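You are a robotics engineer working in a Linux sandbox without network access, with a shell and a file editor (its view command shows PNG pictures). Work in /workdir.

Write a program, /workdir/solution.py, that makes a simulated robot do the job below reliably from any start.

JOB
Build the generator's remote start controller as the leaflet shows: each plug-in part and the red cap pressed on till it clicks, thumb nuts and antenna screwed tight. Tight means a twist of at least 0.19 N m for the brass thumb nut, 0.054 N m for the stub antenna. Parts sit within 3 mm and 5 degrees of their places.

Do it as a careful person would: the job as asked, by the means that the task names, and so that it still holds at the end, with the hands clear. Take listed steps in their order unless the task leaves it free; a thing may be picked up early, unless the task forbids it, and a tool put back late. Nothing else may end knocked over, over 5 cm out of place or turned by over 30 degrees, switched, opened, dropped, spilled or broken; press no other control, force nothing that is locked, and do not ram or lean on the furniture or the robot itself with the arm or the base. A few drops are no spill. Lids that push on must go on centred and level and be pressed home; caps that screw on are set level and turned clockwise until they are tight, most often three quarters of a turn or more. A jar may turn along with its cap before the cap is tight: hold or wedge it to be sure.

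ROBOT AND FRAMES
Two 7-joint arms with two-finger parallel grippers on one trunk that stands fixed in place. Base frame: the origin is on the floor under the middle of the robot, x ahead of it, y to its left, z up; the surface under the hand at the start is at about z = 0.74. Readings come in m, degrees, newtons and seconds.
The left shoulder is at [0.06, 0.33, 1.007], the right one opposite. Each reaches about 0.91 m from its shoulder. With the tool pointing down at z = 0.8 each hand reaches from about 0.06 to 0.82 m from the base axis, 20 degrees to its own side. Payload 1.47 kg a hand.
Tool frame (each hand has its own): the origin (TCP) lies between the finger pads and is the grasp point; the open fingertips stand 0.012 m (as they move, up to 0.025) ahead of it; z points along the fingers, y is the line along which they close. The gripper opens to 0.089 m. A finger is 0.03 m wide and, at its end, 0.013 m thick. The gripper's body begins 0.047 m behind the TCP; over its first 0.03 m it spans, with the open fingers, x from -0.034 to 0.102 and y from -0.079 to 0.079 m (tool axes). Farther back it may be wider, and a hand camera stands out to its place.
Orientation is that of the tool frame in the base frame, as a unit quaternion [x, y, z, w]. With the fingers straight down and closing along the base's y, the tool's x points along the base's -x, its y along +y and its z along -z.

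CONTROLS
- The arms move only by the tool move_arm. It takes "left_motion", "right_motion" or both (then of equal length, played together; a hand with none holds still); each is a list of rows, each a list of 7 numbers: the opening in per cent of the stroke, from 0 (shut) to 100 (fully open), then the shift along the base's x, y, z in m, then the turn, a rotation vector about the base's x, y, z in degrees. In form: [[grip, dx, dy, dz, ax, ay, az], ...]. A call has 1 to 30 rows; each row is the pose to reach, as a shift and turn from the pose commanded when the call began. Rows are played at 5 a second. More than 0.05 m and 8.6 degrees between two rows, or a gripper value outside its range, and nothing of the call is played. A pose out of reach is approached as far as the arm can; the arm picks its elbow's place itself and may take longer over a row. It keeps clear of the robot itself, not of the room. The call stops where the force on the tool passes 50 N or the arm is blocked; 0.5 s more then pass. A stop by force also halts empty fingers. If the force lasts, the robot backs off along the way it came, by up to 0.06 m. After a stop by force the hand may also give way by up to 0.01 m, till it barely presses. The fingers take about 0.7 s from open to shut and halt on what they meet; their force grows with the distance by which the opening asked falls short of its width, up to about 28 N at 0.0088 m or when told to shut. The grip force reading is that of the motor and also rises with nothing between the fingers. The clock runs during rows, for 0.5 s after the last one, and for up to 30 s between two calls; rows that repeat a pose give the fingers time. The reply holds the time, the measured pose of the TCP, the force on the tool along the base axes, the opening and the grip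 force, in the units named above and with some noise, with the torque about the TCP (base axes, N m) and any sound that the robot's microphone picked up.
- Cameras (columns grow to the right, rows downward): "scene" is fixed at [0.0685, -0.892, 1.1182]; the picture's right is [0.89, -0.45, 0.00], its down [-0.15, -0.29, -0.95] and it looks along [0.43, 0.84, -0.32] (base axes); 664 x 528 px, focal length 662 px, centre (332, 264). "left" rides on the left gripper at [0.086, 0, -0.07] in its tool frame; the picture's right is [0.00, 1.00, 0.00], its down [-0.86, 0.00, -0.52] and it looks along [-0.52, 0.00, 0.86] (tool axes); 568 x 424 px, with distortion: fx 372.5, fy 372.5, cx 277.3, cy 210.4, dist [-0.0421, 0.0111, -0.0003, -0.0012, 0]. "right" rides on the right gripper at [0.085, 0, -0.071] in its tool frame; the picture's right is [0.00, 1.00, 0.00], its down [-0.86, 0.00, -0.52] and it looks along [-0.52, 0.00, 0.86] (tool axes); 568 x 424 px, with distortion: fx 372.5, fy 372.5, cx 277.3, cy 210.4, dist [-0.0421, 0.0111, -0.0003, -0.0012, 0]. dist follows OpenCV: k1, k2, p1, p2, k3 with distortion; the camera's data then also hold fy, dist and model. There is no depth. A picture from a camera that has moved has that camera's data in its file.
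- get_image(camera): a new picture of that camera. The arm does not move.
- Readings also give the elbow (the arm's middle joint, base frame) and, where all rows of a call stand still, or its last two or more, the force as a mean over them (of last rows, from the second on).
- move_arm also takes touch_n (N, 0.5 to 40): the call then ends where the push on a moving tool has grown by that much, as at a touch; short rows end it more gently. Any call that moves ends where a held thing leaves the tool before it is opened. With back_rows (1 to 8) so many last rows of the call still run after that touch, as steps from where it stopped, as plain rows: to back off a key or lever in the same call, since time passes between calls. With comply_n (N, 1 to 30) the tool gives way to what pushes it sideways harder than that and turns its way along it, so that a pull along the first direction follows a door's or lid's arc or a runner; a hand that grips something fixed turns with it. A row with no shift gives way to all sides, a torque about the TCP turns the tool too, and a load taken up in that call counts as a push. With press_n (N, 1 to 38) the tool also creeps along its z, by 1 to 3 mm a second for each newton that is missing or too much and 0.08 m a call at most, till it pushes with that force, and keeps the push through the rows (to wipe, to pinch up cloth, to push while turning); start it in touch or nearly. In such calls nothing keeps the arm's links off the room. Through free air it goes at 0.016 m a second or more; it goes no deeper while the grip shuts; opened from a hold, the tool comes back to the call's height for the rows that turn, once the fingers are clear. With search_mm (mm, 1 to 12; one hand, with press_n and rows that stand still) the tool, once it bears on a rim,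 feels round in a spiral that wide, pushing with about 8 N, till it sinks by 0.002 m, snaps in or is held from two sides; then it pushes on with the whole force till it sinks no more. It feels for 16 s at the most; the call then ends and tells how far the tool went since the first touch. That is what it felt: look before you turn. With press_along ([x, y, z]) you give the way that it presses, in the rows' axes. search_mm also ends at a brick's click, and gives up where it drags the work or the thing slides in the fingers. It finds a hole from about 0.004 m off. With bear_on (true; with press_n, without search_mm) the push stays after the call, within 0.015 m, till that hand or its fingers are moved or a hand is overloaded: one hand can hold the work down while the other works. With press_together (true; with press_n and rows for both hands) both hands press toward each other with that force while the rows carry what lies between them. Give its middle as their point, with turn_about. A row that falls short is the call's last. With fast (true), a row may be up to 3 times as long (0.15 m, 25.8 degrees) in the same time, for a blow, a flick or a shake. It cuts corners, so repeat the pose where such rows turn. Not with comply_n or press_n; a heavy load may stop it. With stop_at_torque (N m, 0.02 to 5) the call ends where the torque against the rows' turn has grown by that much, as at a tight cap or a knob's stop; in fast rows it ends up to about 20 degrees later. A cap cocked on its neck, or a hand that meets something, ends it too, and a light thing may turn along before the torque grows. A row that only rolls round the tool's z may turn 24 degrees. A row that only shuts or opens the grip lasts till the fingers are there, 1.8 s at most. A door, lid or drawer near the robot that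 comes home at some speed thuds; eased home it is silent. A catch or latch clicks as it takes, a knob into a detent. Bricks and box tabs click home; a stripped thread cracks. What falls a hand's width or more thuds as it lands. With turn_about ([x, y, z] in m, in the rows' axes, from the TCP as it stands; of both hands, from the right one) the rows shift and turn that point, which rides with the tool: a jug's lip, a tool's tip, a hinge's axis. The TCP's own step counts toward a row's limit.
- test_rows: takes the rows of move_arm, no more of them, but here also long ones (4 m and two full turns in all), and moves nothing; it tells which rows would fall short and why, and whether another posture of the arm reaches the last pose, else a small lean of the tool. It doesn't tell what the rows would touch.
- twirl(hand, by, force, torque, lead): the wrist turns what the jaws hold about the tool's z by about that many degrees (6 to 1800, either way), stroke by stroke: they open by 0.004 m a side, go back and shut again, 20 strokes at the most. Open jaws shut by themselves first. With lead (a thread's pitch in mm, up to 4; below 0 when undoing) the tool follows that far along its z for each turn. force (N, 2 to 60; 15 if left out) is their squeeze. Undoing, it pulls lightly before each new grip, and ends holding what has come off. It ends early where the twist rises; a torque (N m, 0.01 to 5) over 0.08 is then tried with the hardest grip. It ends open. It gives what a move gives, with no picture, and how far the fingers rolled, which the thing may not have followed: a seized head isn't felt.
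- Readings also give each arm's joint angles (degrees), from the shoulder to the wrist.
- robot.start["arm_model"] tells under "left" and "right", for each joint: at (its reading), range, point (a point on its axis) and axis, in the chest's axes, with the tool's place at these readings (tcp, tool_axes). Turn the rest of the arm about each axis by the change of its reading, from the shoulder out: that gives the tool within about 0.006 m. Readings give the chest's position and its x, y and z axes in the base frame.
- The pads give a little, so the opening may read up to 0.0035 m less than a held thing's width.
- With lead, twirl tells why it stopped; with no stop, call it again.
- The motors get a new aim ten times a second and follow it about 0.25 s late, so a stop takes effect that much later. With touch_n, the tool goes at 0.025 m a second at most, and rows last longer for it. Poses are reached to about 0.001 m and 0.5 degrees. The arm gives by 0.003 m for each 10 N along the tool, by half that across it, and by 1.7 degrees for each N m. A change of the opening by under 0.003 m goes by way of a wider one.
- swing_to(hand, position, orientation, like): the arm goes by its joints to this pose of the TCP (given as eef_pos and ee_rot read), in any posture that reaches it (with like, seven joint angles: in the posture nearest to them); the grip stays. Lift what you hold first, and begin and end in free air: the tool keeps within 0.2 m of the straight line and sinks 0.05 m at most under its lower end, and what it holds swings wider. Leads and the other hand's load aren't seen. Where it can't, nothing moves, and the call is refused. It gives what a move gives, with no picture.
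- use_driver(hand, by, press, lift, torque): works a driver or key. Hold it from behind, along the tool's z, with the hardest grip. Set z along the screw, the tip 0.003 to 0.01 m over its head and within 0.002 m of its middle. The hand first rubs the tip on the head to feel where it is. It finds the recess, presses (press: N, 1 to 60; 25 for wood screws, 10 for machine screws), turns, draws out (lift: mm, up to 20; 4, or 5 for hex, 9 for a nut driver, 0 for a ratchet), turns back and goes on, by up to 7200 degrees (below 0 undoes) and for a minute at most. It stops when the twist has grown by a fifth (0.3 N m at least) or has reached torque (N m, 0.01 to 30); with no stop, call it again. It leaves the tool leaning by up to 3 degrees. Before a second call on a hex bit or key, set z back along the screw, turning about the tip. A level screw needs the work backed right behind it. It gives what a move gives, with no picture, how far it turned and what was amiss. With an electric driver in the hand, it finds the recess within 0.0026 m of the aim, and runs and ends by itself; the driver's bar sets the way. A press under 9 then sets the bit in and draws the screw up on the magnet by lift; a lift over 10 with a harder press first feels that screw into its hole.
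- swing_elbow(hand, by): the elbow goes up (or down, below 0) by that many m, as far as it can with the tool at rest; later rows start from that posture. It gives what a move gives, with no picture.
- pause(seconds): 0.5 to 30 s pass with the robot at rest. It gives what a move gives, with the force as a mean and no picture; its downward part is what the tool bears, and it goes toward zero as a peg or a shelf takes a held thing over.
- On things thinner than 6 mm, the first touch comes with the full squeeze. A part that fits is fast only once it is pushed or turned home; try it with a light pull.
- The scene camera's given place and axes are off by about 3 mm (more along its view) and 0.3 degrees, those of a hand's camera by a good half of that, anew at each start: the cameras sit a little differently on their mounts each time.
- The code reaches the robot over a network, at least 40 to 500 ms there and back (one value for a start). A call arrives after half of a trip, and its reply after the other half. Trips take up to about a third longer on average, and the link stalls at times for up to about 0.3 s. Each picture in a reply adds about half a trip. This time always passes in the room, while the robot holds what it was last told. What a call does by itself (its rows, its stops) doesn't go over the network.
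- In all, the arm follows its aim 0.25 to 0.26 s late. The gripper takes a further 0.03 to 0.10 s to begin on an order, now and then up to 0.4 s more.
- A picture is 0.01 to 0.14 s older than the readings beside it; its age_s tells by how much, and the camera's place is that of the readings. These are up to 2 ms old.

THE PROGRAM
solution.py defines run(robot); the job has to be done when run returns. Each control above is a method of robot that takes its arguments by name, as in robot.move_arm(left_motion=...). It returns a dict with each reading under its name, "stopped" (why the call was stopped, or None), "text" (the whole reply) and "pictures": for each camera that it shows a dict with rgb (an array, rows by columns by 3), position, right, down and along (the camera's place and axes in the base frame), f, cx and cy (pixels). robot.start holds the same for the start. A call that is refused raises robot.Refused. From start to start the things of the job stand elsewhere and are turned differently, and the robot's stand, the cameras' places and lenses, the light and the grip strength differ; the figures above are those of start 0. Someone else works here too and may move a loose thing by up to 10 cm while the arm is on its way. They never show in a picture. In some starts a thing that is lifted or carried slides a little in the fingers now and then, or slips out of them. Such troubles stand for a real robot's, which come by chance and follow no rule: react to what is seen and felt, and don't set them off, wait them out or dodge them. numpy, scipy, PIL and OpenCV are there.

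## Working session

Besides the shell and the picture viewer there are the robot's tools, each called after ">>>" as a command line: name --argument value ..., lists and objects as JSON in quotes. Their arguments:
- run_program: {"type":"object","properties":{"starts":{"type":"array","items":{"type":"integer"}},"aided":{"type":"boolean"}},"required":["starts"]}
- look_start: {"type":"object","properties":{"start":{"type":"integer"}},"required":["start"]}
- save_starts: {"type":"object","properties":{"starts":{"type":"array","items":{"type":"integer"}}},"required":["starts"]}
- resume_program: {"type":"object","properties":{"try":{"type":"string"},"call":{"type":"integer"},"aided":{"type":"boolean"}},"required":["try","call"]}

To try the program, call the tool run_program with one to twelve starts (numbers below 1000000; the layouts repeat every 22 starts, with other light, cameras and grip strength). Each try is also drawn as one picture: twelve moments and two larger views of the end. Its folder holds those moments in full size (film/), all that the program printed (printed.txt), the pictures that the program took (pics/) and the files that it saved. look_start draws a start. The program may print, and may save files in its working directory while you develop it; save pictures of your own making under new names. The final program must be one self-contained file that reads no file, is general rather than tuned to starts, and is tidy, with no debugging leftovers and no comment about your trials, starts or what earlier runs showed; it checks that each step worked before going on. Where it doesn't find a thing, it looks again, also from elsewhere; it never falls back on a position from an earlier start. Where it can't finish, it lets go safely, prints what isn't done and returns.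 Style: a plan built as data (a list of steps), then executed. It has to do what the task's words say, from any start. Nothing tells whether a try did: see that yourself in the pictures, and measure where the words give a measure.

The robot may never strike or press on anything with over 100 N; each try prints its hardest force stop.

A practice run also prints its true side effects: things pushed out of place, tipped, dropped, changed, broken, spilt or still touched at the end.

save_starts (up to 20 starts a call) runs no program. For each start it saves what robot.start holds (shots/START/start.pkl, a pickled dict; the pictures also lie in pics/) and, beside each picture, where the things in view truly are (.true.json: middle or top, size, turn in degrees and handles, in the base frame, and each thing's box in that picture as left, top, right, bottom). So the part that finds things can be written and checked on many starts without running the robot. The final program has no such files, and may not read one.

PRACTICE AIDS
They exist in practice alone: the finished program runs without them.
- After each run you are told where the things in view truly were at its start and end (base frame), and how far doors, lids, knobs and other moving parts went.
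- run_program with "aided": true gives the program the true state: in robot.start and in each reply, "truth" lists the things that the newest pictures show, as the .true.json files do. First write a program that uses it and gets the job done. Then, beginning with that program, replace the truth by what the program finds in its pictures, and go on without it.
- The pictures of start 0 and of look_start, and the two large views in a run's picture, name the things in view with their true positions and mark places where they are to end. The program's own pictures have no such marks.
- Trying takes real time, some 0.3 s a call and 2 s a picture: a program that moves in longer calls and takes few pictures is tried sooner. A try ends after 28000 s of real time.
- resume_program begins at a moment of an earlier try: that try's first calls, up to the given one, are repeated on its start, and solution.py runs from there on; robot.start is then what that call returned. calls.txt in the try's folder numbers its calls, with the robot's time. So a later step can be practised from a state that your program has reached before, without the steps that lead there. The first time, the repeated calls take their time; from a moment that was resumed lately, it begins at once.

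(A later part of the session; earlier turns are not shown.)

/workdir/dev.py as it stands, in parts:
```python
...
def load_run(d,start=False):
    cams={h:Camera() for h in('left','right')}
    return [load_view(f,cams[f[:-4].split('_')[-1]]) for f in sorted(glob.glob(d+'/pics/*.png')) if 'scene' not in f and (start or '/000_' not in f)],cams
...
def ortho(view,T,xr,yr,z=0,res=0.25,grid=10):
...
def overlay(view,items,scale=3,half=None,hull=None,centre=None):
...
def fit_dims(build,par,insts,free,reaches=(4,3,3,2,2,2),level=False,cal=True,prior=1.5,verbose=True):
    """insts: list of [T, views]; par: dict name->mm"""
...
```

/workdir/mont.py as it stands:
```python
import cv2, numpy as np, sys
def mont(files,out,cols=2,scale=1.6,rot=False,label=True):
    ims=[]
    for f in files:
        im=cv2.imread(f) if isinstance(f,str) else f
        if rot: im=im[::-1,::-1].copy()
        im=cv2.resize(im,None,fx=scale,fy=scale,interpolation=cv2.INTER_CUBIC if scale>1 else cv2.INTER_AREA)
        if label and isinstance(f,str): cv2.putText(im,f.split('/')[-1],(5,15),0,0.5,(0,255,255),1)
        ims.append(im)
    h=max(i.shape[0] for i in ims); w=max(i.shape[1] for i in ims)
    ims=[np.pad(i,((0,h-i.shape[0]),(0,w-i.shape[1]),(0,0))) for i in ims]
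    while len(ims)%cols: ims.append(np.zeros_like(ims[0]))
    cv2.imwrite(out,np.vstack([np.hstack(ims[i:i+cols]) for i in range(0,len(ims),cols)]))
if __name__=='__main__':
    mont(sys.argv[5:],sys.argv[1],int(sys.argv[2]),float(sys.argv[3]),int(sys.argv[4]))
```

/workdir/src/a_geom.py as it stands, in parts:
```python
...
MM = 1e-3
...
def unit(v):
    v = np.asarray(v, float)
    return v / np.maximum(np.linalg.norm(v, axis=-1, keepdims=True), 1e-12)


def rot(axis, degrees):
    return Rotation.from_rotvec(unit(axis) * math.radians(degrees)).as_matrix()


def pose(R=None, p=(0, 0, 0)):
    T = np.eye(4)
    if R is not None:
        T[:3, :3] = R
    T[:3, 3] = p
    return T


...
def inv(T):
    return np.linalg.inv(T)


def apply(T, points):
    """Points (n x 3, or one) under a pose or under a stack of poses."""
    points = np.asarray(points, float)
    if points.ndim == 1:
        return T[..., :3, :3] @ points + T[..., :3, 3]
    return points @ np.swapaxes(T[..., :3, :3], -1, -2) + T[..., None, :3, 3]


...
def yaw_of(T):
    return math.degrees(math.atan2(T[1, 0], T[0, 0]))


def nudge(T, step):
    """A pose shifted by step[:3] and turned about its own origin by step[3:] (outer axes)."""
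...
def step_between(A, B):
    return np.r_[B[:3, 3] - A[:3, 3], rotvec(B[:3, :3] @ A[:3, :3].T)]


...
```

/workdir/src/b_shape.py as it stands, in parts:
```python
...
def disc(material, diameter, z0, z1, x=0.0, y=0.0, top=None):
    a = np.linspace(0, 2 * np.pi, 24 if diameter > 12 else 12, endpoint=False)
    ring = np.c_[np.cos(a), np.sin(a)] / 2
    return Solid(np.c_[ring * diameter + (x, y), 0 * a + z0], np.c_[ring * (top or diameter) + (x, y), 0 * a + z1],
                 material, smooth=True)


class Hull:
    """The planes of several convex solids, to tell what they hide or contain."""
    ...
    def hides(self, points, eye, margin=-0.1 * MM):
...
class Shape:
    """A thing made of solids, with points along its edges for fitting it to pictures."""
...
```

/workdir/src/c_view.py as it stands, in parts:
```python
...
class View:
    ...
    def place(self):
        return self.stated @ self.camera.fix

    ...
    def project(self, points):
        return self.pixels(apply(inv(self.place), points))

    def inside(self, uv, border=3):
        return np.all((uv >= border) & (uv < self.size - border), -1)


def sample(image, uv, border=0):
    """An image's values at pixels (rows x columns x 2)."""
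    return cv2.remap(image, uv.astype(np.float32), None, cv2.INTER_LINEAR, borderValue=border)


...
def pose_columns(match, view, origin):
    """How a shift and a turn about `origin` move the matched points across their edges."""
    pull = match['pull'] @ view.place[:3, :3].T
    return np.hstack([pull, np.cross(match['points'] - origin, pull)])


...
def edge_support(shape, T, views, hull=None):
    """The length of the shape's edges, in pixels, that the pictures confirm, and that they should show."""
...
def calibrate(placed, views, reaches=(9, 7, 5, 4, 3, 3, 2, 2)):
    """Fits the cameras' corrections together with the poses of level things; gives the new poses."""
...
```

View /workdir/v/a.png

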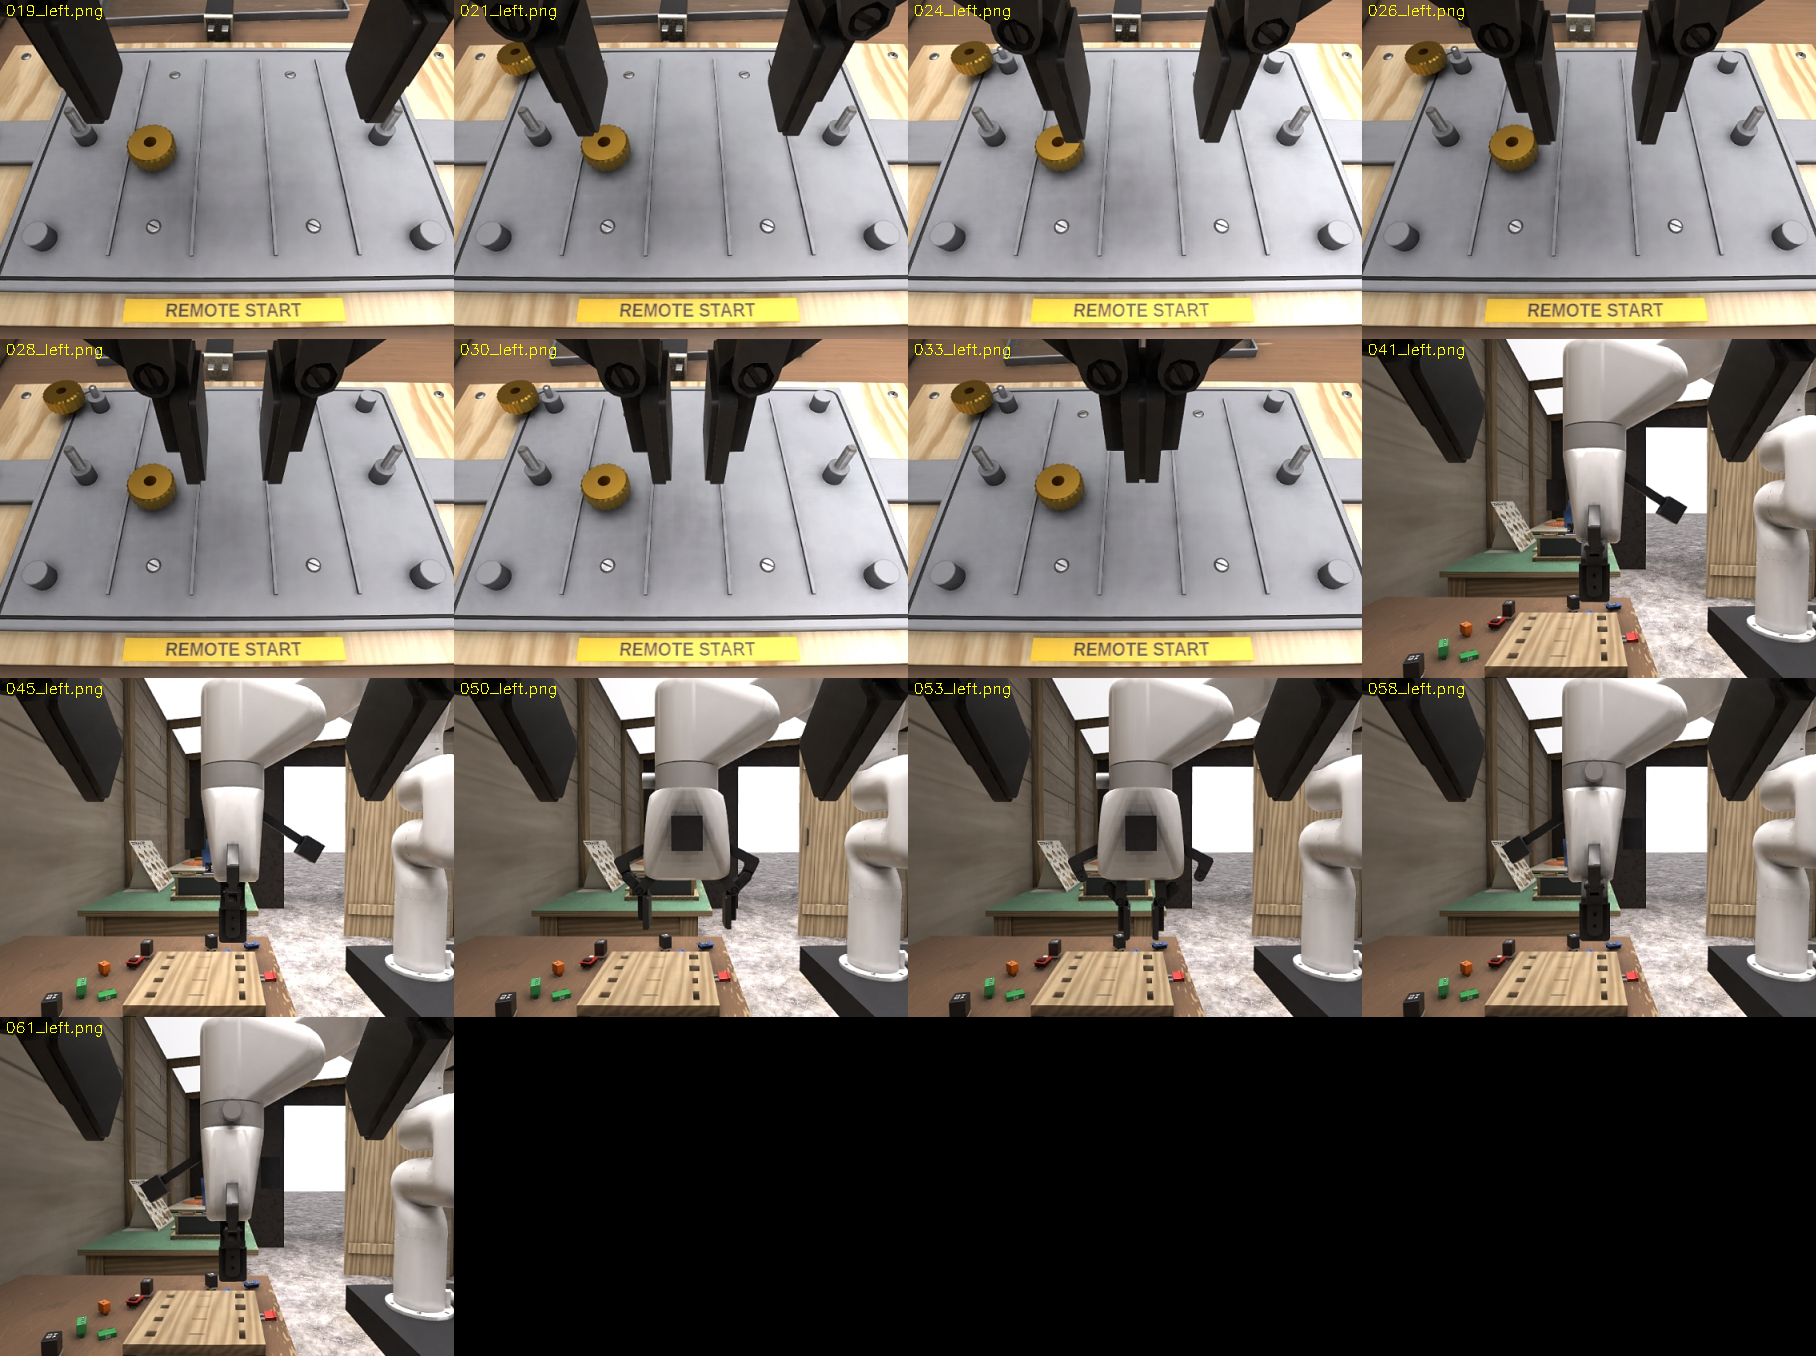

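```bash
cd /workdir && cat > m_all.py <<'EOF'
exec(open('dev.py').read())
def base(p):
    z=p['pz']; s=[box('w',p['W'],p['D'],0,p['wz']),box('g',p['pw'],p['pd'],p['wz'],z)]
    for a in(-1,1):
        s.append(box('g',p['ex']-p['pw']/2,p['ed'],p['wz'],p['ez0'],a*(p['ex']+p['pw']/2)/2))
        s.append(disc('m',p['sd'],z,p['ez'],a*p['esx']))
        s.append(disc('g',p['qd'],z,p['qz'],a*p['sx'])); s.append(disc('m',p['sd'],p['qz'],p['sz'],a*p['sx']))
        for b in(-1,1):
            s.append(disc('g',p['qd'],z,p['qz'],a*p['qx'],b*p['qy']))
            s.append(disc('m',p['cd'],z,z+.05,a*p['cx'],b*p['cy']))
            s.append(disc('m',p['cd'],p['wz'],p['wz']+.05,a*p['wx'],b*p['wy']))
        s.append(box('k',p['gt'],p['gd']-14,z,z+.05,a*p['gw']/2)); s.append(box('k',p['gw']-14,p['gt'],z,z+.05,0,a*p['gd']/2))
    s.append(disc('m',p['kd'],p['qz'],p['kz'],-p['qx'],p['qy']))
    s.append(box('y',p['lw'],p['ld'],p['wz'],p['wz']+.05,0,p['ly']))
    return Shape(s,3)
pq=dict(W=346,D=200,wz=12,pz=16,ez0=15.5,pw=230,pd=170,ex=162,ed=31,sd=5,ez=34,esx=148.3,qd=12,qz=26,sx=87,sz=42,qx=93,qy=62,cd=6.3,cx=40,cy=55,wx=158,wy=85,gt=1.8,gd=161,gw=221,kd=5,kz=34,lw=99.5,ld=10.4,ly=-93.3)
MOUNT=pose(np.array([[0,1,0],[-0.8563,0,-0.5166],[-0.5166,0,0.8563]]).T,(0.086,0,-0.07))
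def fingers(v,gap=89):
    T=v.stated@inv(MOUNT)
    v.blockers=[Hull([(box('k',36,18,-60,15,0,a*(gap/2+7)),T) for a in(-1,1)])]
    return v
EOF
cat > t1.py <<'EOF'
exec(open('m_all.py').read())
Tq=pose(rot(Z,-90),(0.495,0.0497,0.74))
allv=[];R={}
for st,h in((22,'right'),(44,'right'),(66,'left'),(88,'left')):
    V,c=load_run('runs/006_start%d'%st); V=[fingers(v) for v in V]; R[st]=(V,c[h]); allv+=V[:5]
V,c=load_run('runs/005_start0'); allv+=[fingers(v) for v in V[10:]]; R[0]=(V,c['left'])
B=base(pq)
Tq,=calibrate([(B,Tq)],allv,(7,5,4,3))
J=[[Tq,allv]]
pq=fit_dims(base,pq,J,list(pq),level=True,reaches=(3,3,2,2,2),cal=True,prior=1)
pickle.dump({k:c.fix for k,(V,c) in R.items()},open('fix.pkl','wb'))
V=R[88][0]
ims=[]
for i,yaw in((12,0),(13,0),(14,90),(15,90)):
    T=pose(rot(Z,yaw)@rot(Y,180),(0.45,-0.08,0.9203))
    P=pose(np.array([X,-Z,Y]).T) if yaw==0 else pose(np.array([Y,-Z,-X]).T)
    ims.append(ortho(V[i],T@P,(-120,120),(-40,260),0,0.5,20))
mont(ims,'v/a.png',4,1)
EOF
time OMP_NUM_THREADS=1 python t1.py
```

```text
median miss 0.624 W=346.38, D=199.52, wz=12.64, pz=17.09, ez0=16.66, pw=229.94, pd=169.83, ex=161.96, ed=31.32, sd=4.76, ez=34.78, esx=148.16, qd=11.92, qz=27.26, sx=86.96, sz=43.09, qx=92.97, qy=62.12, cd=6.15, cx=39.95, cy=55.03, wx=158.63, wy=85.49, gt=1.64, gd=161.21, gw=220.99, kd=4.67, kz=34.73, lw=99.79, ld=10.26, ly=-93.34
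  pose [494.83  49.64 738.74] -89.96 0.0
  cam [-0.254 -1.619  2.501 -0.412  0.056  0.032]
  cam [-0.317  0.446 -1.794  0.08  -0.103 -0.006]
  cam [ 0.189 -0.462  0.173 -0.102 -0.007  0.065]
  cam [ 1.155 -0.615  0.873 -0.183 -0.139 -0.088]
  cam [ 1.082  1.444 -1.303  0.276 -0.209 -0.019]
real	0m22.373s
user	0m21.555s
sys	0m0.768s
```

View /workdir/v/a.png

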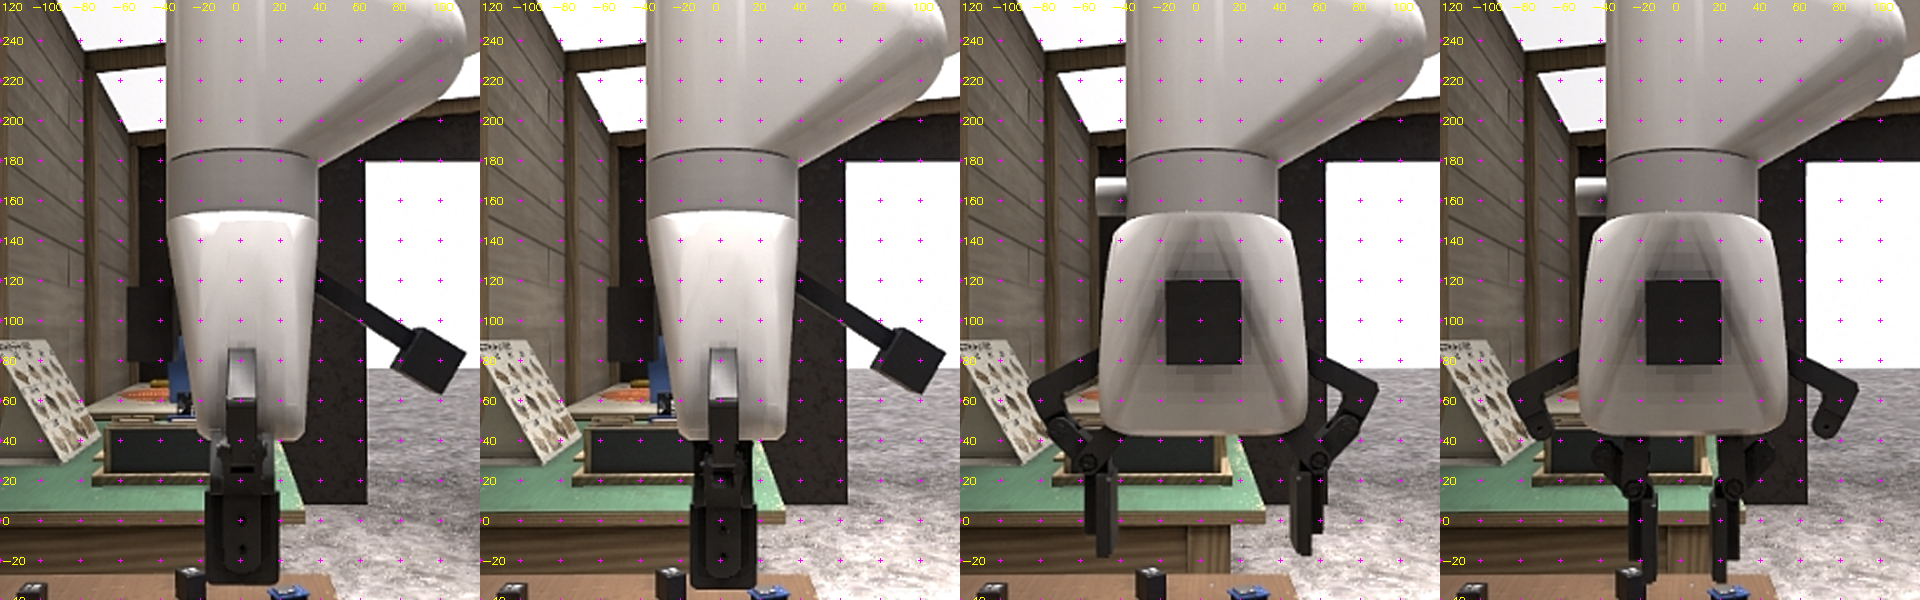

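```bash
cd /workdir && cat >> m_all.py <<'EOF'
def slide_match(shape,T,view,reach):
    """match with one common pixel offset"""
    m=edge_matches(shape,T,view,2)
    if not m: return None
    if not hasattr(view,'grad'):
        im=cv2.GaussianBlur(view.rgb.astype(np.float32),(0,0),1.0)
        gx,gy=cv2.Sobel(im,-1,1,0)/8,cv2.Sobel(im,-1,0,1)/8
        view.grad=np.dstack([(gx*gx).sum(2),(gx*gy).sum(2),(gy*gy).sum(2)])
    n=unit(m['pull'][:,:2])
    d=np.array(list(itertools.product(np.arange(-reach,reach+1),repeat=2)),float)
    g=sample(view.grad,m['uv'][None]+d[:,None])
    e=np.sum(g*np.c_[n[:,0]**2,2*n[:,0]*n[:,1],n[:,1]**2],2); tot=g[...,0]+g[...,2]
    s=(np.maximum(2*e-tot,0)/(tot+30)*np.sqrt(np.sqrt(tot+30)))@np.minimum(m['length'],4)
    m['miss']=n@d[s.argmax()]; m['strength']=np.ones(len(n))
    return m
def cal2(placed,views,coarse=(12,5),fine=(3,2,2)):
    global edge_matches,robust_weights
    em,rw=edge_matches,robust_weights
    for r in coarse:
        M={(id(s),id(v)):slide_match(s,T,v,r) for s,T in placed for v in views}
        edge_matches=lambda s,T,v,r:M[id(s),id(v)]; robust_weights=lambda m,r:0*m['miss']+0.3
        P=calibrate(placed,views,(1,)); placed=[(s,T) for (s,_),T in zip(placed,P)]
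        edge_matches,robust_weights=em,rw
    return calibrate(placed,views,fine)
def showfix(c): return step_between(np.eye(4),c.fix)*np.r_[[1000]*3,[57.3]*3]
pq=dict(W=346,D=200,wz=12,pz=16,ez0=15.5,pw=230,pd=170,ex=162,ed=31.3,sd=4.8,ez=34,esx=148.15,qd=12,qz=26,sx=87,sz=42,qx=93,qy=62,cd=6.2,cx=40,cy=55,wx=158.5,wy=85.2,gt=1.7,gd=161.2,gw=221,kd=4.7,kz=34,lw=99.8,ld=10.3,ly=-93.3)
EOF
cat > t1.py <<'EOF'
exec(open('m_all.py').read())
B=base(pq)
allv=[];R={}
for st,h in((22,'right'),(44,'right'),(66,'left'),(88,'left'),(0,'left')):
    V,c=load_run('runs/00%d_start%d'%(6 if st else 5,st)); V=[fingers(v) for v in V]; R[st]=(V,c[h]); vs=V[:5] if st else V[10:]
    T,=cal2([(B,pose(rot(Z,-90),(0.493,0.052,0.74)))],vs); allv+=vs
    print(st,T[:3,3]*1000,yaw_of(T),showfix(c[h]),[round(np.divide(*edge_support(B,T,[v])),2) for v in vs])
J=[[T,allv]]
pq=fit_dims(base,pq,J,list(pq),level=True,reaches=(3,2,2,2),cal=True,prior=0.3)
pickle.dump({k:c.fix for k,(V,c) in R.items()},open('fix.pkl','wb'))
EOF
time OMP_NUM_THREADS=1 python t1.py
```

```text
22 [494.973  49.13  738.056] -89.85342379342708 [-0.492 -2.384  2.117 -0.352 -0.019 -0.107] [np.float64(0.51), np.float64(0.47), np.float64(0.54), np.float64(0.48), np.float64(0.44)]
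44 [493.73   49.749 740.907] -89.81361703632703 [-0.854  0.959 -1.334  0.165  0.212 -0.139] [np.float64(0.56), np.float64(0.42), np.float64(0.43), np.float64(0.52), np.float64(0.4)]
66 [494.613  49.928 740.274] -89.48254970470072 [-1.157  0.338  1.145 -0.068 -0.014 -0.395] [np.float64(0.49), np.float64(0.47), np.float64(0.37), np.float64(0.3), np.float64(0.37)]
88 [493.625  49.472 739.502] -89.70479161109952 [-0.138 -0.412  1.505 -0.262  0.068 -0.213] [np.float64(0.61), np.float64(0.58), np.float64(0.5), np.float64(0.46), np.float64(0.5)]
0 [494.929  49.605 740.348] -89.97984912406403 [ 0.667  2.031 -0.521 -0.464 -0.018 -0.078] [np.float64(0.7), np.float64(0.61), np.float64(0.57), np.float64(0.57), np.float64(0.6), np.float64(0.64), np.float64(0.6), np.float64(0.53), np.float64(0.58)]
median miss 0.648 W=345.97, D=199.91, wz=11.77, pz=16.08, ez0=15.42, pw=229.99, pd=170.04, ex=162.20, ed=31.23, sd=4.61, ez=33.86, esx=148.01, qd=11.94, qz=26.03, sx=87.05, sz=42.01, qx=93.02, qy=62.00, cd=6.06, cx=40.01, cy=54.96, wx=158.68, wy=85.16, gt=1.67, gd=161.13, gw=220.96, kd=4.81, kz=33.80, lw=99.68, ld=10.58, ly=-93.35
  pose [494.98  49.61 740.55] -89.94 0.0
  cam [-0.548 -1.828  1.9   -0.295  0.063 -0.05 ]
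  cam [-0.526  1.397 -1.764  0.226  0.059 -0.154]
  cam [-1.542  0.259  1.321 -0.132  0.052 -0.328]
  cam [-0.462 -0.21   1.459 -0.258  0.196 -0.176]
  cam [ 0.62   2.098 -0.313 -0.449 -0.018 -0.062]
real	0m24.532s
user	0m23.581s
sys	0m1.293s
```

```bash
cd /workdir && cat runs/006_start66/pics/018_left.json; echo; cat runs/006_start44/pics/000_right.json; echo; cat > t1.py <<'EOF'
exec(open('m_all.py').read())
B=base(pq)
V,c=load_run('runs/006_start66'); V=[fingers(v) for v in V]; vs=V[:5]
T,=cal2([(B,pose(rot(Z,-90),(0.493,0.052,0.74)))],vs,fine=(4,3,3,2,2,2))
print(T[:3,3]*1000,yaw_of(T),showfix(c['left']),[round(np.divide(*edge_support(B,T,[v])),2) for v in vs])
mont([overlay(v,[(B,T)],1.6) for v in vs[1:]],'v/a.png',2,1,1)
EOF
time OMP_NUM_THREADS=1 python t1.py
```

```text
{"position": [0.4937, 0.1042, 0.9419], "right": [0.5022, -0.8647, 0.0018], "down": [-0.8616, -0.5002, 0.0867], "along": [-0.0741, -0.0452, -0.9962], "f": 372.5, "cx": 277.3, "cy": 210.4, "fy": 372.5, "dist": [-0.0421, 0.0111, -0.0003, -0.0012, 0], "model": "radial", "age_s": 0.051}
{"position": [0.337, -0.1887, 1.0897], "right": [0.0008, 1.0, -0.0004], "down": [0.8563, -0.0005, 0.5165], "along": [0.5165, -0.0007, -0.8563], "f": 372.5, "cx": 277.3, "cy": 210.4, "fy": 372.5, "dist": [-0.0421, 0.0111, -0.0003, -0.0012, 0], "model": "radial", "age_s": 0.101}
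[494.595  49.842 740.173] -89.37183069450433 [-1.498 -0.126  1.596 -0.162  0.041 -0.491] [np.float64(0.5), np.float64(0.46), np.float64(0.39), np.float64(0.33), np.float64(0.38)]
real	0m3.371s
user	0m2.931s
sys	0m0.508s
```

View /workdir/v/a.png

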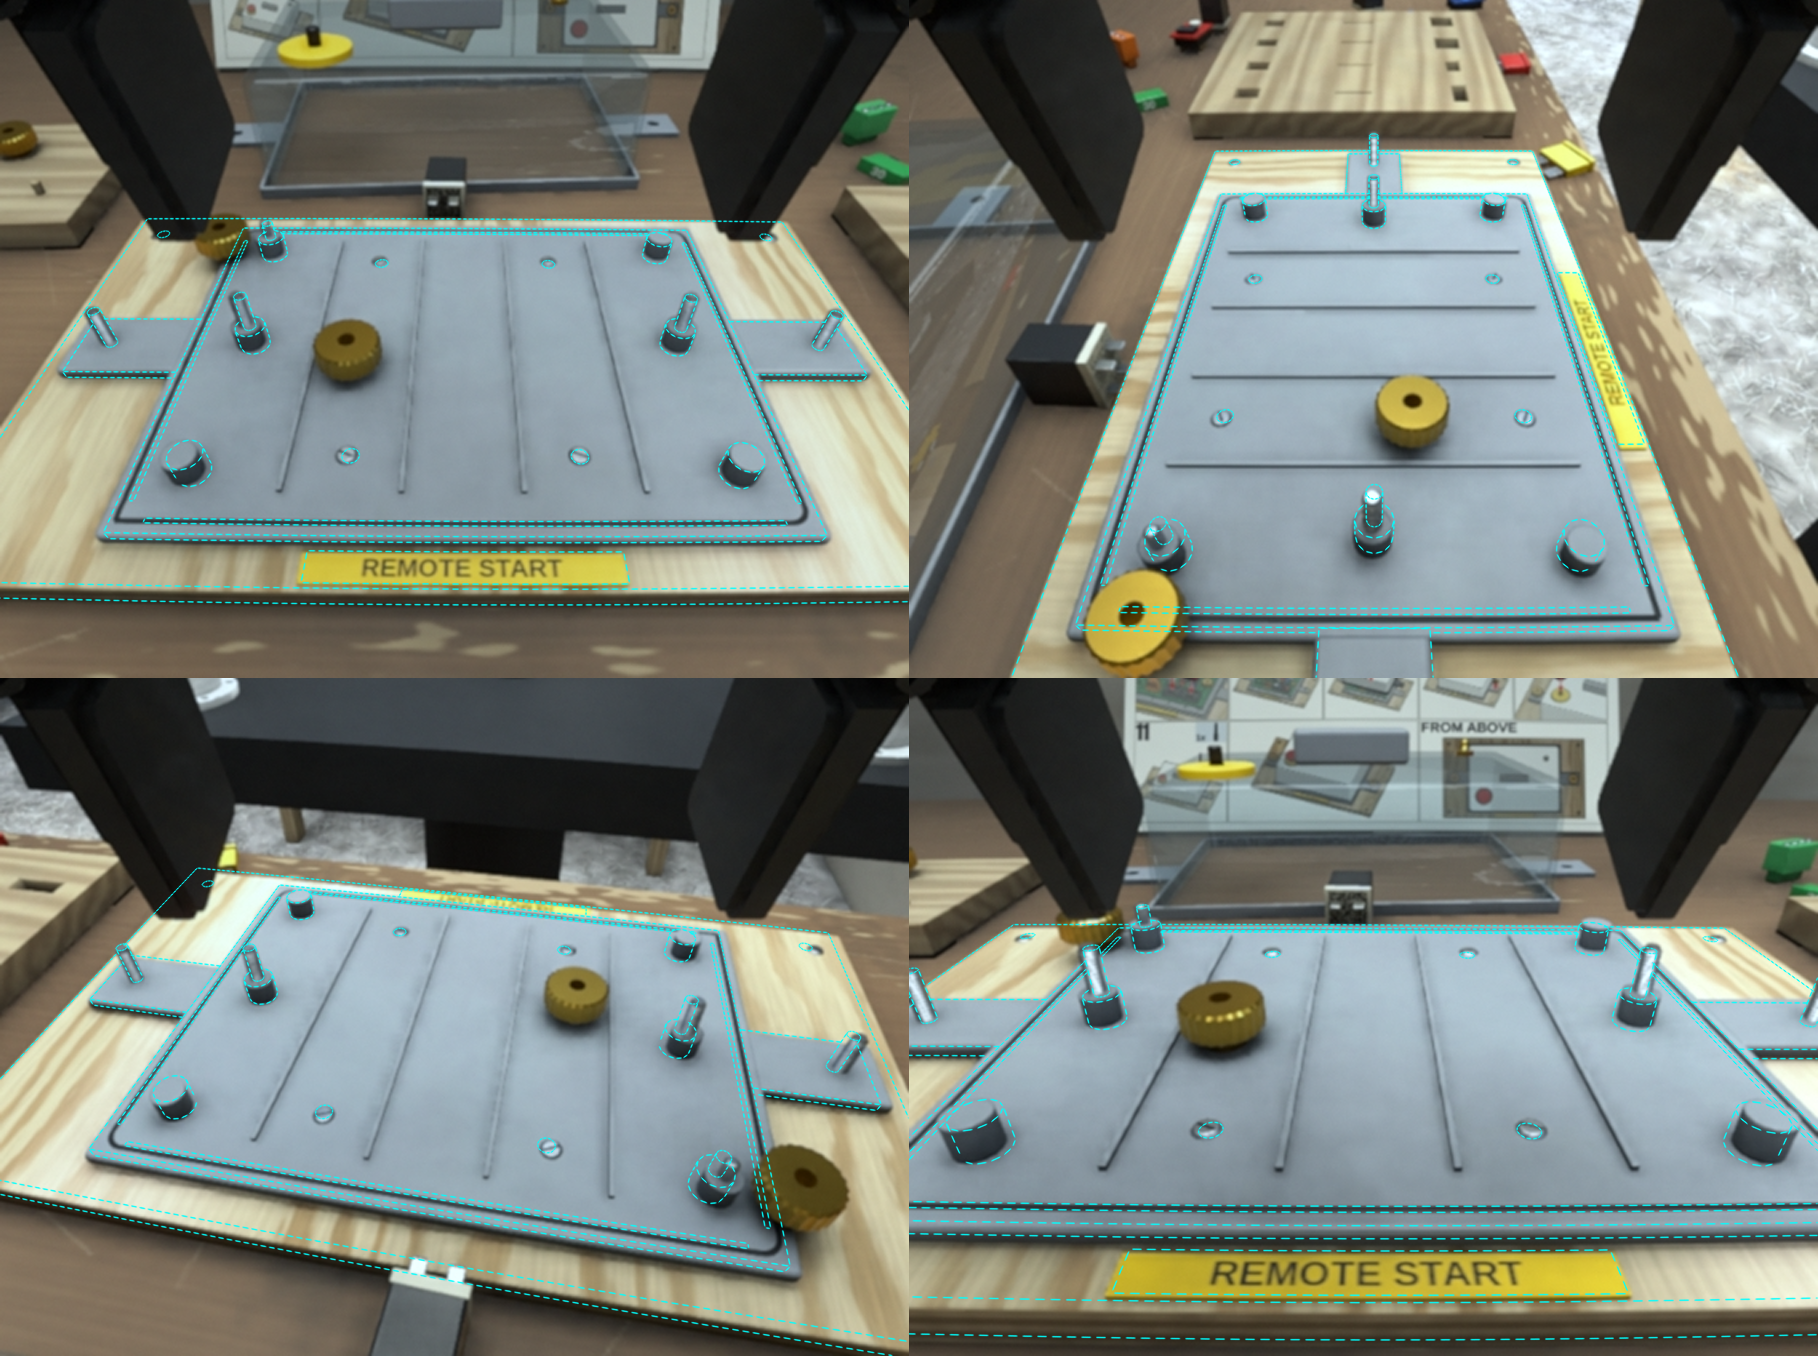

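```bash
cd /workdir && cat > t1.py <<'EOF'
exec(open('m_all.py').read())
B=base(pq)
T0=pose(rot(Z,-90),(0.495,0.0496,0.74))
def single(v,free):
    T=T0.copy(); f0=v.f.copy()
    for reach in (9,8,7,6,5,4,4,3,3,3,2,2,2,2):
        m=edge_matches(B,T,v,reach); n=unit(m['pull'][:,:2]); d=m['uv']-v.centre; r2=np.sum((d/372)**2,1)
        J=np.hstack([pose_columns(m,v,T[:3,3]),np.c_[np.sum(n*d,1),n,np.sum(n*d,1)*r2]])
        w=robust_weights(m,reach); sig=np.r_[[0.01]*3,[0.1]*3,np.array([0.02,5,5,0.03])*(1 if free and reach<8 else 1e-6)]
        s=np.linalg.solve(J.T@(J*w[:,None])+np.diag(1/sig**2),J.T@(w*m['miss']))
        T=nudge(T,s[:6]); v.f=v.f*(1+s[6]); v.centre=v.centre+s[7:9]; v.dist[0]+=s[9]
    fix=inv(v.stated)@T0@inv(T)@v.stated
    print(round(np.divide(*edge_support(B,T,[v])),2),step_between(np.eye(4),fix)*np.r_[[1000]*3,[57.3]*3],v.f[0].round(1),v.centre.round(1),round(v.dist[0],3))
for run,sl in(('006_start66',slice(0,9)),('006_start44',slice(0,5))):
  for free in (0,1):
    V,c=load_run('runs/'+run); print(run,free)
    for v in V[sl]: single(fingers(v),free)
EOF
time OMP_NUM_THREADS=1 python t1.py
```

```text
006_start66 0
0.64 [ 2.421  2.124  4.023  0.06  -0.656  0.   ] 372.5 [277.3 210.4] -0.042
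0.4 [-1.957 -1.87   0.903 -0.494  0.381 -0.12 ] 372.5 [277.3 210.4] -0.042
0.49 [ 0.221 -2.773  1.805 -0.549 -0.136 -0.038] 372.5 [277.3 210.4] -0.042
0.4 [-0.967 -3.382  3.195 -0.949  0.083 -0.207] 372.5 [277.3 210.4] -0.042
0.44 [ 0.694 -1.644  2.127 -0.446 -0.186  0.023] 372.5 [277.3 210.4] -0.042
0.38 [-2.657  6.629  0.7    1.746  0.75   0.037] 372.5 [277.3 210.4] -0.042
0.4 [ 1.321 -1.138  0.556 -0.497 -0.352 -0.462] 372.5 [277.3 210.4] -0.042
0.4 [ 1.028 -1.162  1.371 -0.269 -0.171  0.032] 372.5 [277.3 210.4] -0.042
0.38 [-0.25  -1.332  1.739 -0.42   0.083  0.282] 372.5 [277.3 210.4] -0.042
006_start66 1
0.64 [ 2.417 -2.369 -9.31   0.002 -0.56   0.038] 392.0 [277.9 204.8] -0.07
0.45 [-3.071 -1.258 19.299  2.484  1.456 -0.125] 344.4 [283.2 193.6] -0.048
0.51 [ 0.208 -3.398 -5.38  -1.328 -0.266 -0.004] 384.8 [276.4 213.9] -0.04
0.4 [-1.005 -4.575 38.802 10.548 -0.173 -0.026] 310.2 [274.4 144.4] -0.044
0.43 [ 0.854 -1.602  2.079  0.028 -0.214  0.019] 373.4 [277.4 207.1] -0.043
0.43 [ 4.645  1.938 17.854  2.943  0.894 -0.042] 340.0 [292.6 194.2] -0.052
0.41 [ 1.937 -0.789  1.831  0.859 -0.44  -0.522] 366.9 [276.9 202.7] -0.035
0.42 [ 1.013 -2.042  4.47   0.731  0.221 -0.022] 370.5 [280.6 202.4] -0.09
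0.4 [ 0.682 -1.458 -1.541 -1.055  1.06   0.352] 381.7 [288.3 213.7] -0.054
006_start44 0
0.7 [ 1.018  0.097 -2.247  0.01  -0.48   0.001] 372.5 [277.3 210.4] -0.042
0.6 [-0.558 -1.885 -2.519 -0.417 -0.073 -0.004] 372.5 [277.3 210.4] -0.042
0.59 [ 0.597 -0.023 -2.501  0.    -0.258 -0.175] 372.5 [277.3 210.4] -0.042
0.59 [ 0.325 -1.754 -3.014 -0.325 -0.225 -0.004] 372.5 [277.3 210.4] -0.042
0.51 [-0.199  0.362 -1.229 -0.079 -0.16   0.007] 372.5 [277.3 210.4] -0.042
006_start44 1
0.74 [ 4.516 17.286 40.287  0.156 -0.289 -0.006] 316.9 [283.5 232.1] -0.051
0.62 [-0.494 -2.791 -4.54  -0.255 -0.009  0.02 ] 376.7 [277.9 207.6] -0.046
0.61 [  0.693  -0.081 -13.117  -2.679  -0.407  -0.141] 386.7 [276.3 228.6] -0.033
0.6 [-0.313 -2.53  10.694  3.729 -0.476 -0.034] 352.5 [274.4 183.9] -0.042
0.54 [-2.317 -1.768 20.223  8.945 -0.219 -0.007] 328.9 [272.3 155.2] -0.049
real	0m7.235s
user	0m6.815s
sys	0m0.408s
```

```bash
cd /workdir && cat > t1.py <<'EOF'
exec(open('m_all.py').read())
from scipy.optimize import least_squares
T0=pose(rot(Z,-90),(0.495,0.0496,0.74))
# dense photometric check on the plate plane: dark gasket line only
def ridge_fit(vs,cam,lens=False):
    t=np.linspace(-1,1,40)
    P=[];D=[]
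    for a in(-1,1):
        P+=[np.c_[0*t+a*110.5,72*t,0*t+16],np.c_[102*t,0*t+a*80.6,0*t+16]]; D+=[np.tile(Y,(40,1)),np.tile(X,(40,1))]
    P=np.vstack(P)*MM; D=np.vstack(D)
    T=T0.copy()
    for reach in (7,5,3,2,2):
        obs=[]
        for v in vs:
            uv=v.project(apply(T,P)); d=unit(v.project(apply(T,P+D*MM))-uv); n=d[:,::-1]*(1,-1)
            ok=v.inside(uv,12)&~v.blockers[0].hides(apply(T,P),v.place[:3,3])
            st=np.arange(-reach-3,reach+3.01,0.25)
            g=v.rgb.astype(np.float32).mean(2)
            pr=sum(sample(g,uv[:,None]+st[:,None]*n[:,None]+k*d[:,None]) for k in(-2,-1,0,1,2))
            pr=ndimage.gaussian_filter1d(pr,2,axis=1)[:,12:-12]; s=st[12:-12][pr.argmin(1)]
            obs.append((ok&(np.abs(s)<reach),uv+s[:,None]*n,n))
        f0=vs[0].f.copy(); c0=vs[0].centre.copy(); k0=vs[0].dist[0]
        def res(x):
            cam.fix=nudge(np.eye(4),x[:6]); TT=nudge(T0,np.r_[x[6:9],0,0,x[9]])
            if lens:
                for v in vs: v.f=np.array([372.5]*2)*(1+x[10]); v.centre=np.array([277.3,210.4])+x[11:13]*100; v.dist[0]=-0.0421+x[13]
            return np.concatenate([np.sum((v.project(apply(TT,P))-o)*n,1)[ok] for v,(ok,o,n) in zip(vs,obs)]+[x*10])
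        r=least_squares(res,np.zeros(14) if reach==7 else r.x,loss='cauchy',f_scale=reach/5,x_scale=1e-3); e=res(r.x); T=nudge(T0,np.r_[r.x[6:9],0,0,r.x[9]])
    print(np.median(np.abs(e)).round(2),(T[:3,3]*1000).round(2),round(yaw_of(T),2),showfix(cam),r.x[10:] if lens else '')
    return T
for lens in (0,1):
  for st,h in((22,'right'),(44,'right'),(66,'left'),(88,'left'),(0,'left')):
    V,c=load_run('runs/00%d_start%d'%(6 if st else 5,st)); V=[fingers(v) for v in V]; vs=V[:5] if st else V[10:]
    T=ridge_fit(vs,c[h],lens)
    if st==66 and not lens: mont([overlay(v,[(base(pq),T)],1.6) for v in vs[1:]],'v/a.png',2,1,1)
EOF
time OMP_NUM_THREADS=1 python t1.py
```

```text
0.24 [495.05  49.52 741.46] -89.8 [-0.661  0.721  1.945 -0.064  0.152 -0.046] 
0.23 [494.46  49.67 741.42] -90.02 [ 0.082  0.834 -3.949  0.133 -0.185 -0.014] 
0.04 [495.37  50.77 741.47] -90.15 [ 0.147  0.265  4.407 -0.225 -0.257  0.147] 
0.22 [494.09  49.55 741.74] -90.05 [ 1.233  1.059  1.865 -0.2   -0.136  0.203] 
0.21 [495.07  49.58 741.35] -89.91 [ 0.496  2.999 -0.748 -0.32  -0.002 -0.049] 
0.22 [495.02  49.53 741.03] -89.84 [-0.437  0.491  0.179 -0.398  0.061 -0.032] [ 0.007 -0.004  0.022  0.008]
0.22 [494.42  49.64 741.13] -90.06 [ 0.089  0.691 -5.373 -0.032 -0.377  0.014] [ 0.005 -0.014  0.011  0.007]
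0.04 [495.38  50.78 741.71] -90.17 [ 0.245  0.587  4.353 -0.012 -0.386  0.146] [-0.002 -0.008 -0.012  0.006]
0.24 [494.07  49.6  741.41] -90.11 [ 1.086  0.891  0.382 -0.269 -0.162  0.257] [ 0.006 -0.004  0.004  0.006]
0.23 [495.1   49.63 740.9 ] -89.98 [ 0.439  2.554 -2.728 -0.541 -0.3    0.025] [ 0.009 -0.023  0.012  0.004]
real	0m10.634s
user	0m9.875s
sys	0m0.572s
```

```bash
cd /workdir && python - <<'EOF'
s=open('t1.py').read()
s=s.replace("gaussian_filter1d(pr,2,axis=1)","gaussian_filter1d(pr,4,axis=1)").replace("s=st[12:-12][pr.argmin(1)]","i=np.clip(pr.argmin(1),1,pr.shape[1]-2); k=np.arange(len(i)); l,m_,r_=pr[k,i-1],pr[k,i],pr[k,i+1]; s=st[12:-12][i]+0.125*np.clip((l-r_)/np.maximum(l+r_-2*m_,1e-6),-1,1)")
s=s.replace("    print(np.median","    print([np.median(np.abs(np.sum((v.project(apply(T,P))-o)*n,1)[ok])).round(2).item() for v,(ok,o,n) in zip(vs,obs)],[int(o[0].sum()) for o in obs])\n    print(np.median")
s=s.replace("for lens in (0,1):","for lens in (0,):").replace("(7,5,3,2,2)","(7,6,5,3,2,2)")
open('t1.py','w').write(s)
EOF
OMP_NUM_THREADS=1 python t1.py; python - <<'EOF'
import pickle
for s in range(6):
    d=pickle.load(open(f'/workdir/shots/{s}/start.pkl','rb')); print(d['chest position'],d['chest axes'])
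EOF
```

```text
[0.15, 0.16, 0.27, 0.12, 0.26] [160, 160, 160, 160, 141]
0.17 [495.05  49.51 741.49] -89.82 [-0.664  0.799  1.908 -0.053  0.154 -0.036] 
[0.17, 0.13, 0.67, 0.13, 0.28] [160, 155, 160, 158, 144]
0.19 [494.46  49.65 741.39] -90.02 [ 0.109  0.836 -3.899  0.135 -0.19  -0.014] 
[0.08, 0.19, 0.13, 0.13, 0.26] [160, 160, 160, 160, 141]
0.13 [495.36  50.76 741.45] -90.13 [ 0.13   0.267  4.423 -0.225 -0.254  0.125] 
[0.08, 0.08, 0.12, 0.17, 0.3] [160, 160, 160, 160, 139]
0.13 [494.14  49.67 741.55] -90.07 [ 1.455  1.266  2.075 -0.136 -0.165  0.202] 
[0.15, 0.09, 0.11, 0.12, 0.11, 0.34, 0.2, 0.1, 0.07] [155, 160, 148, 120, 155, 66, 55, 59, 50]
0.13 [495.07  49.58 741.4 ] -89.89 [ 0.566  2.973 -0.81  -0.331 -0.011 -0.071] 
[-0.0, -0.0001, 1.0069] [[1.0, 0.0004, 0.0], [-0.0004, 1.0, 0.0], [0.0, 0.0, 1.0]]
[0.0, 0.0002, 1.007] [[1.0, 0.0004, 0.0], [-0.0004, 1.0, 0.0], [0.0, 0.0, 1.0]]
[-0.0001, -0.0001, 1.0071] [[1.0, 0.0004, 0.0], [-0.0004, 1.0, 0.0], [0.0, 0.0, 1.0]]
[-0.0001, 0.0, 1.0068] [[1.0, 0.0004, 0.0], [-0.0004, 1.0, 0.0], [0.0, 0.0, 1.0]]
[0.0002, -0.0001, 1.007] [[1.0, 0.0004, 0.0], [-0.0004, 1.0, 0.0], [0.0, 0.0, 1.0]]
[-0.0001, -0.0001, 1.007] [[1.0, 0.0004, 0.0], [-0.0004, 1.0, 0.0], [0.0, 0.0, 1.0]]
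```

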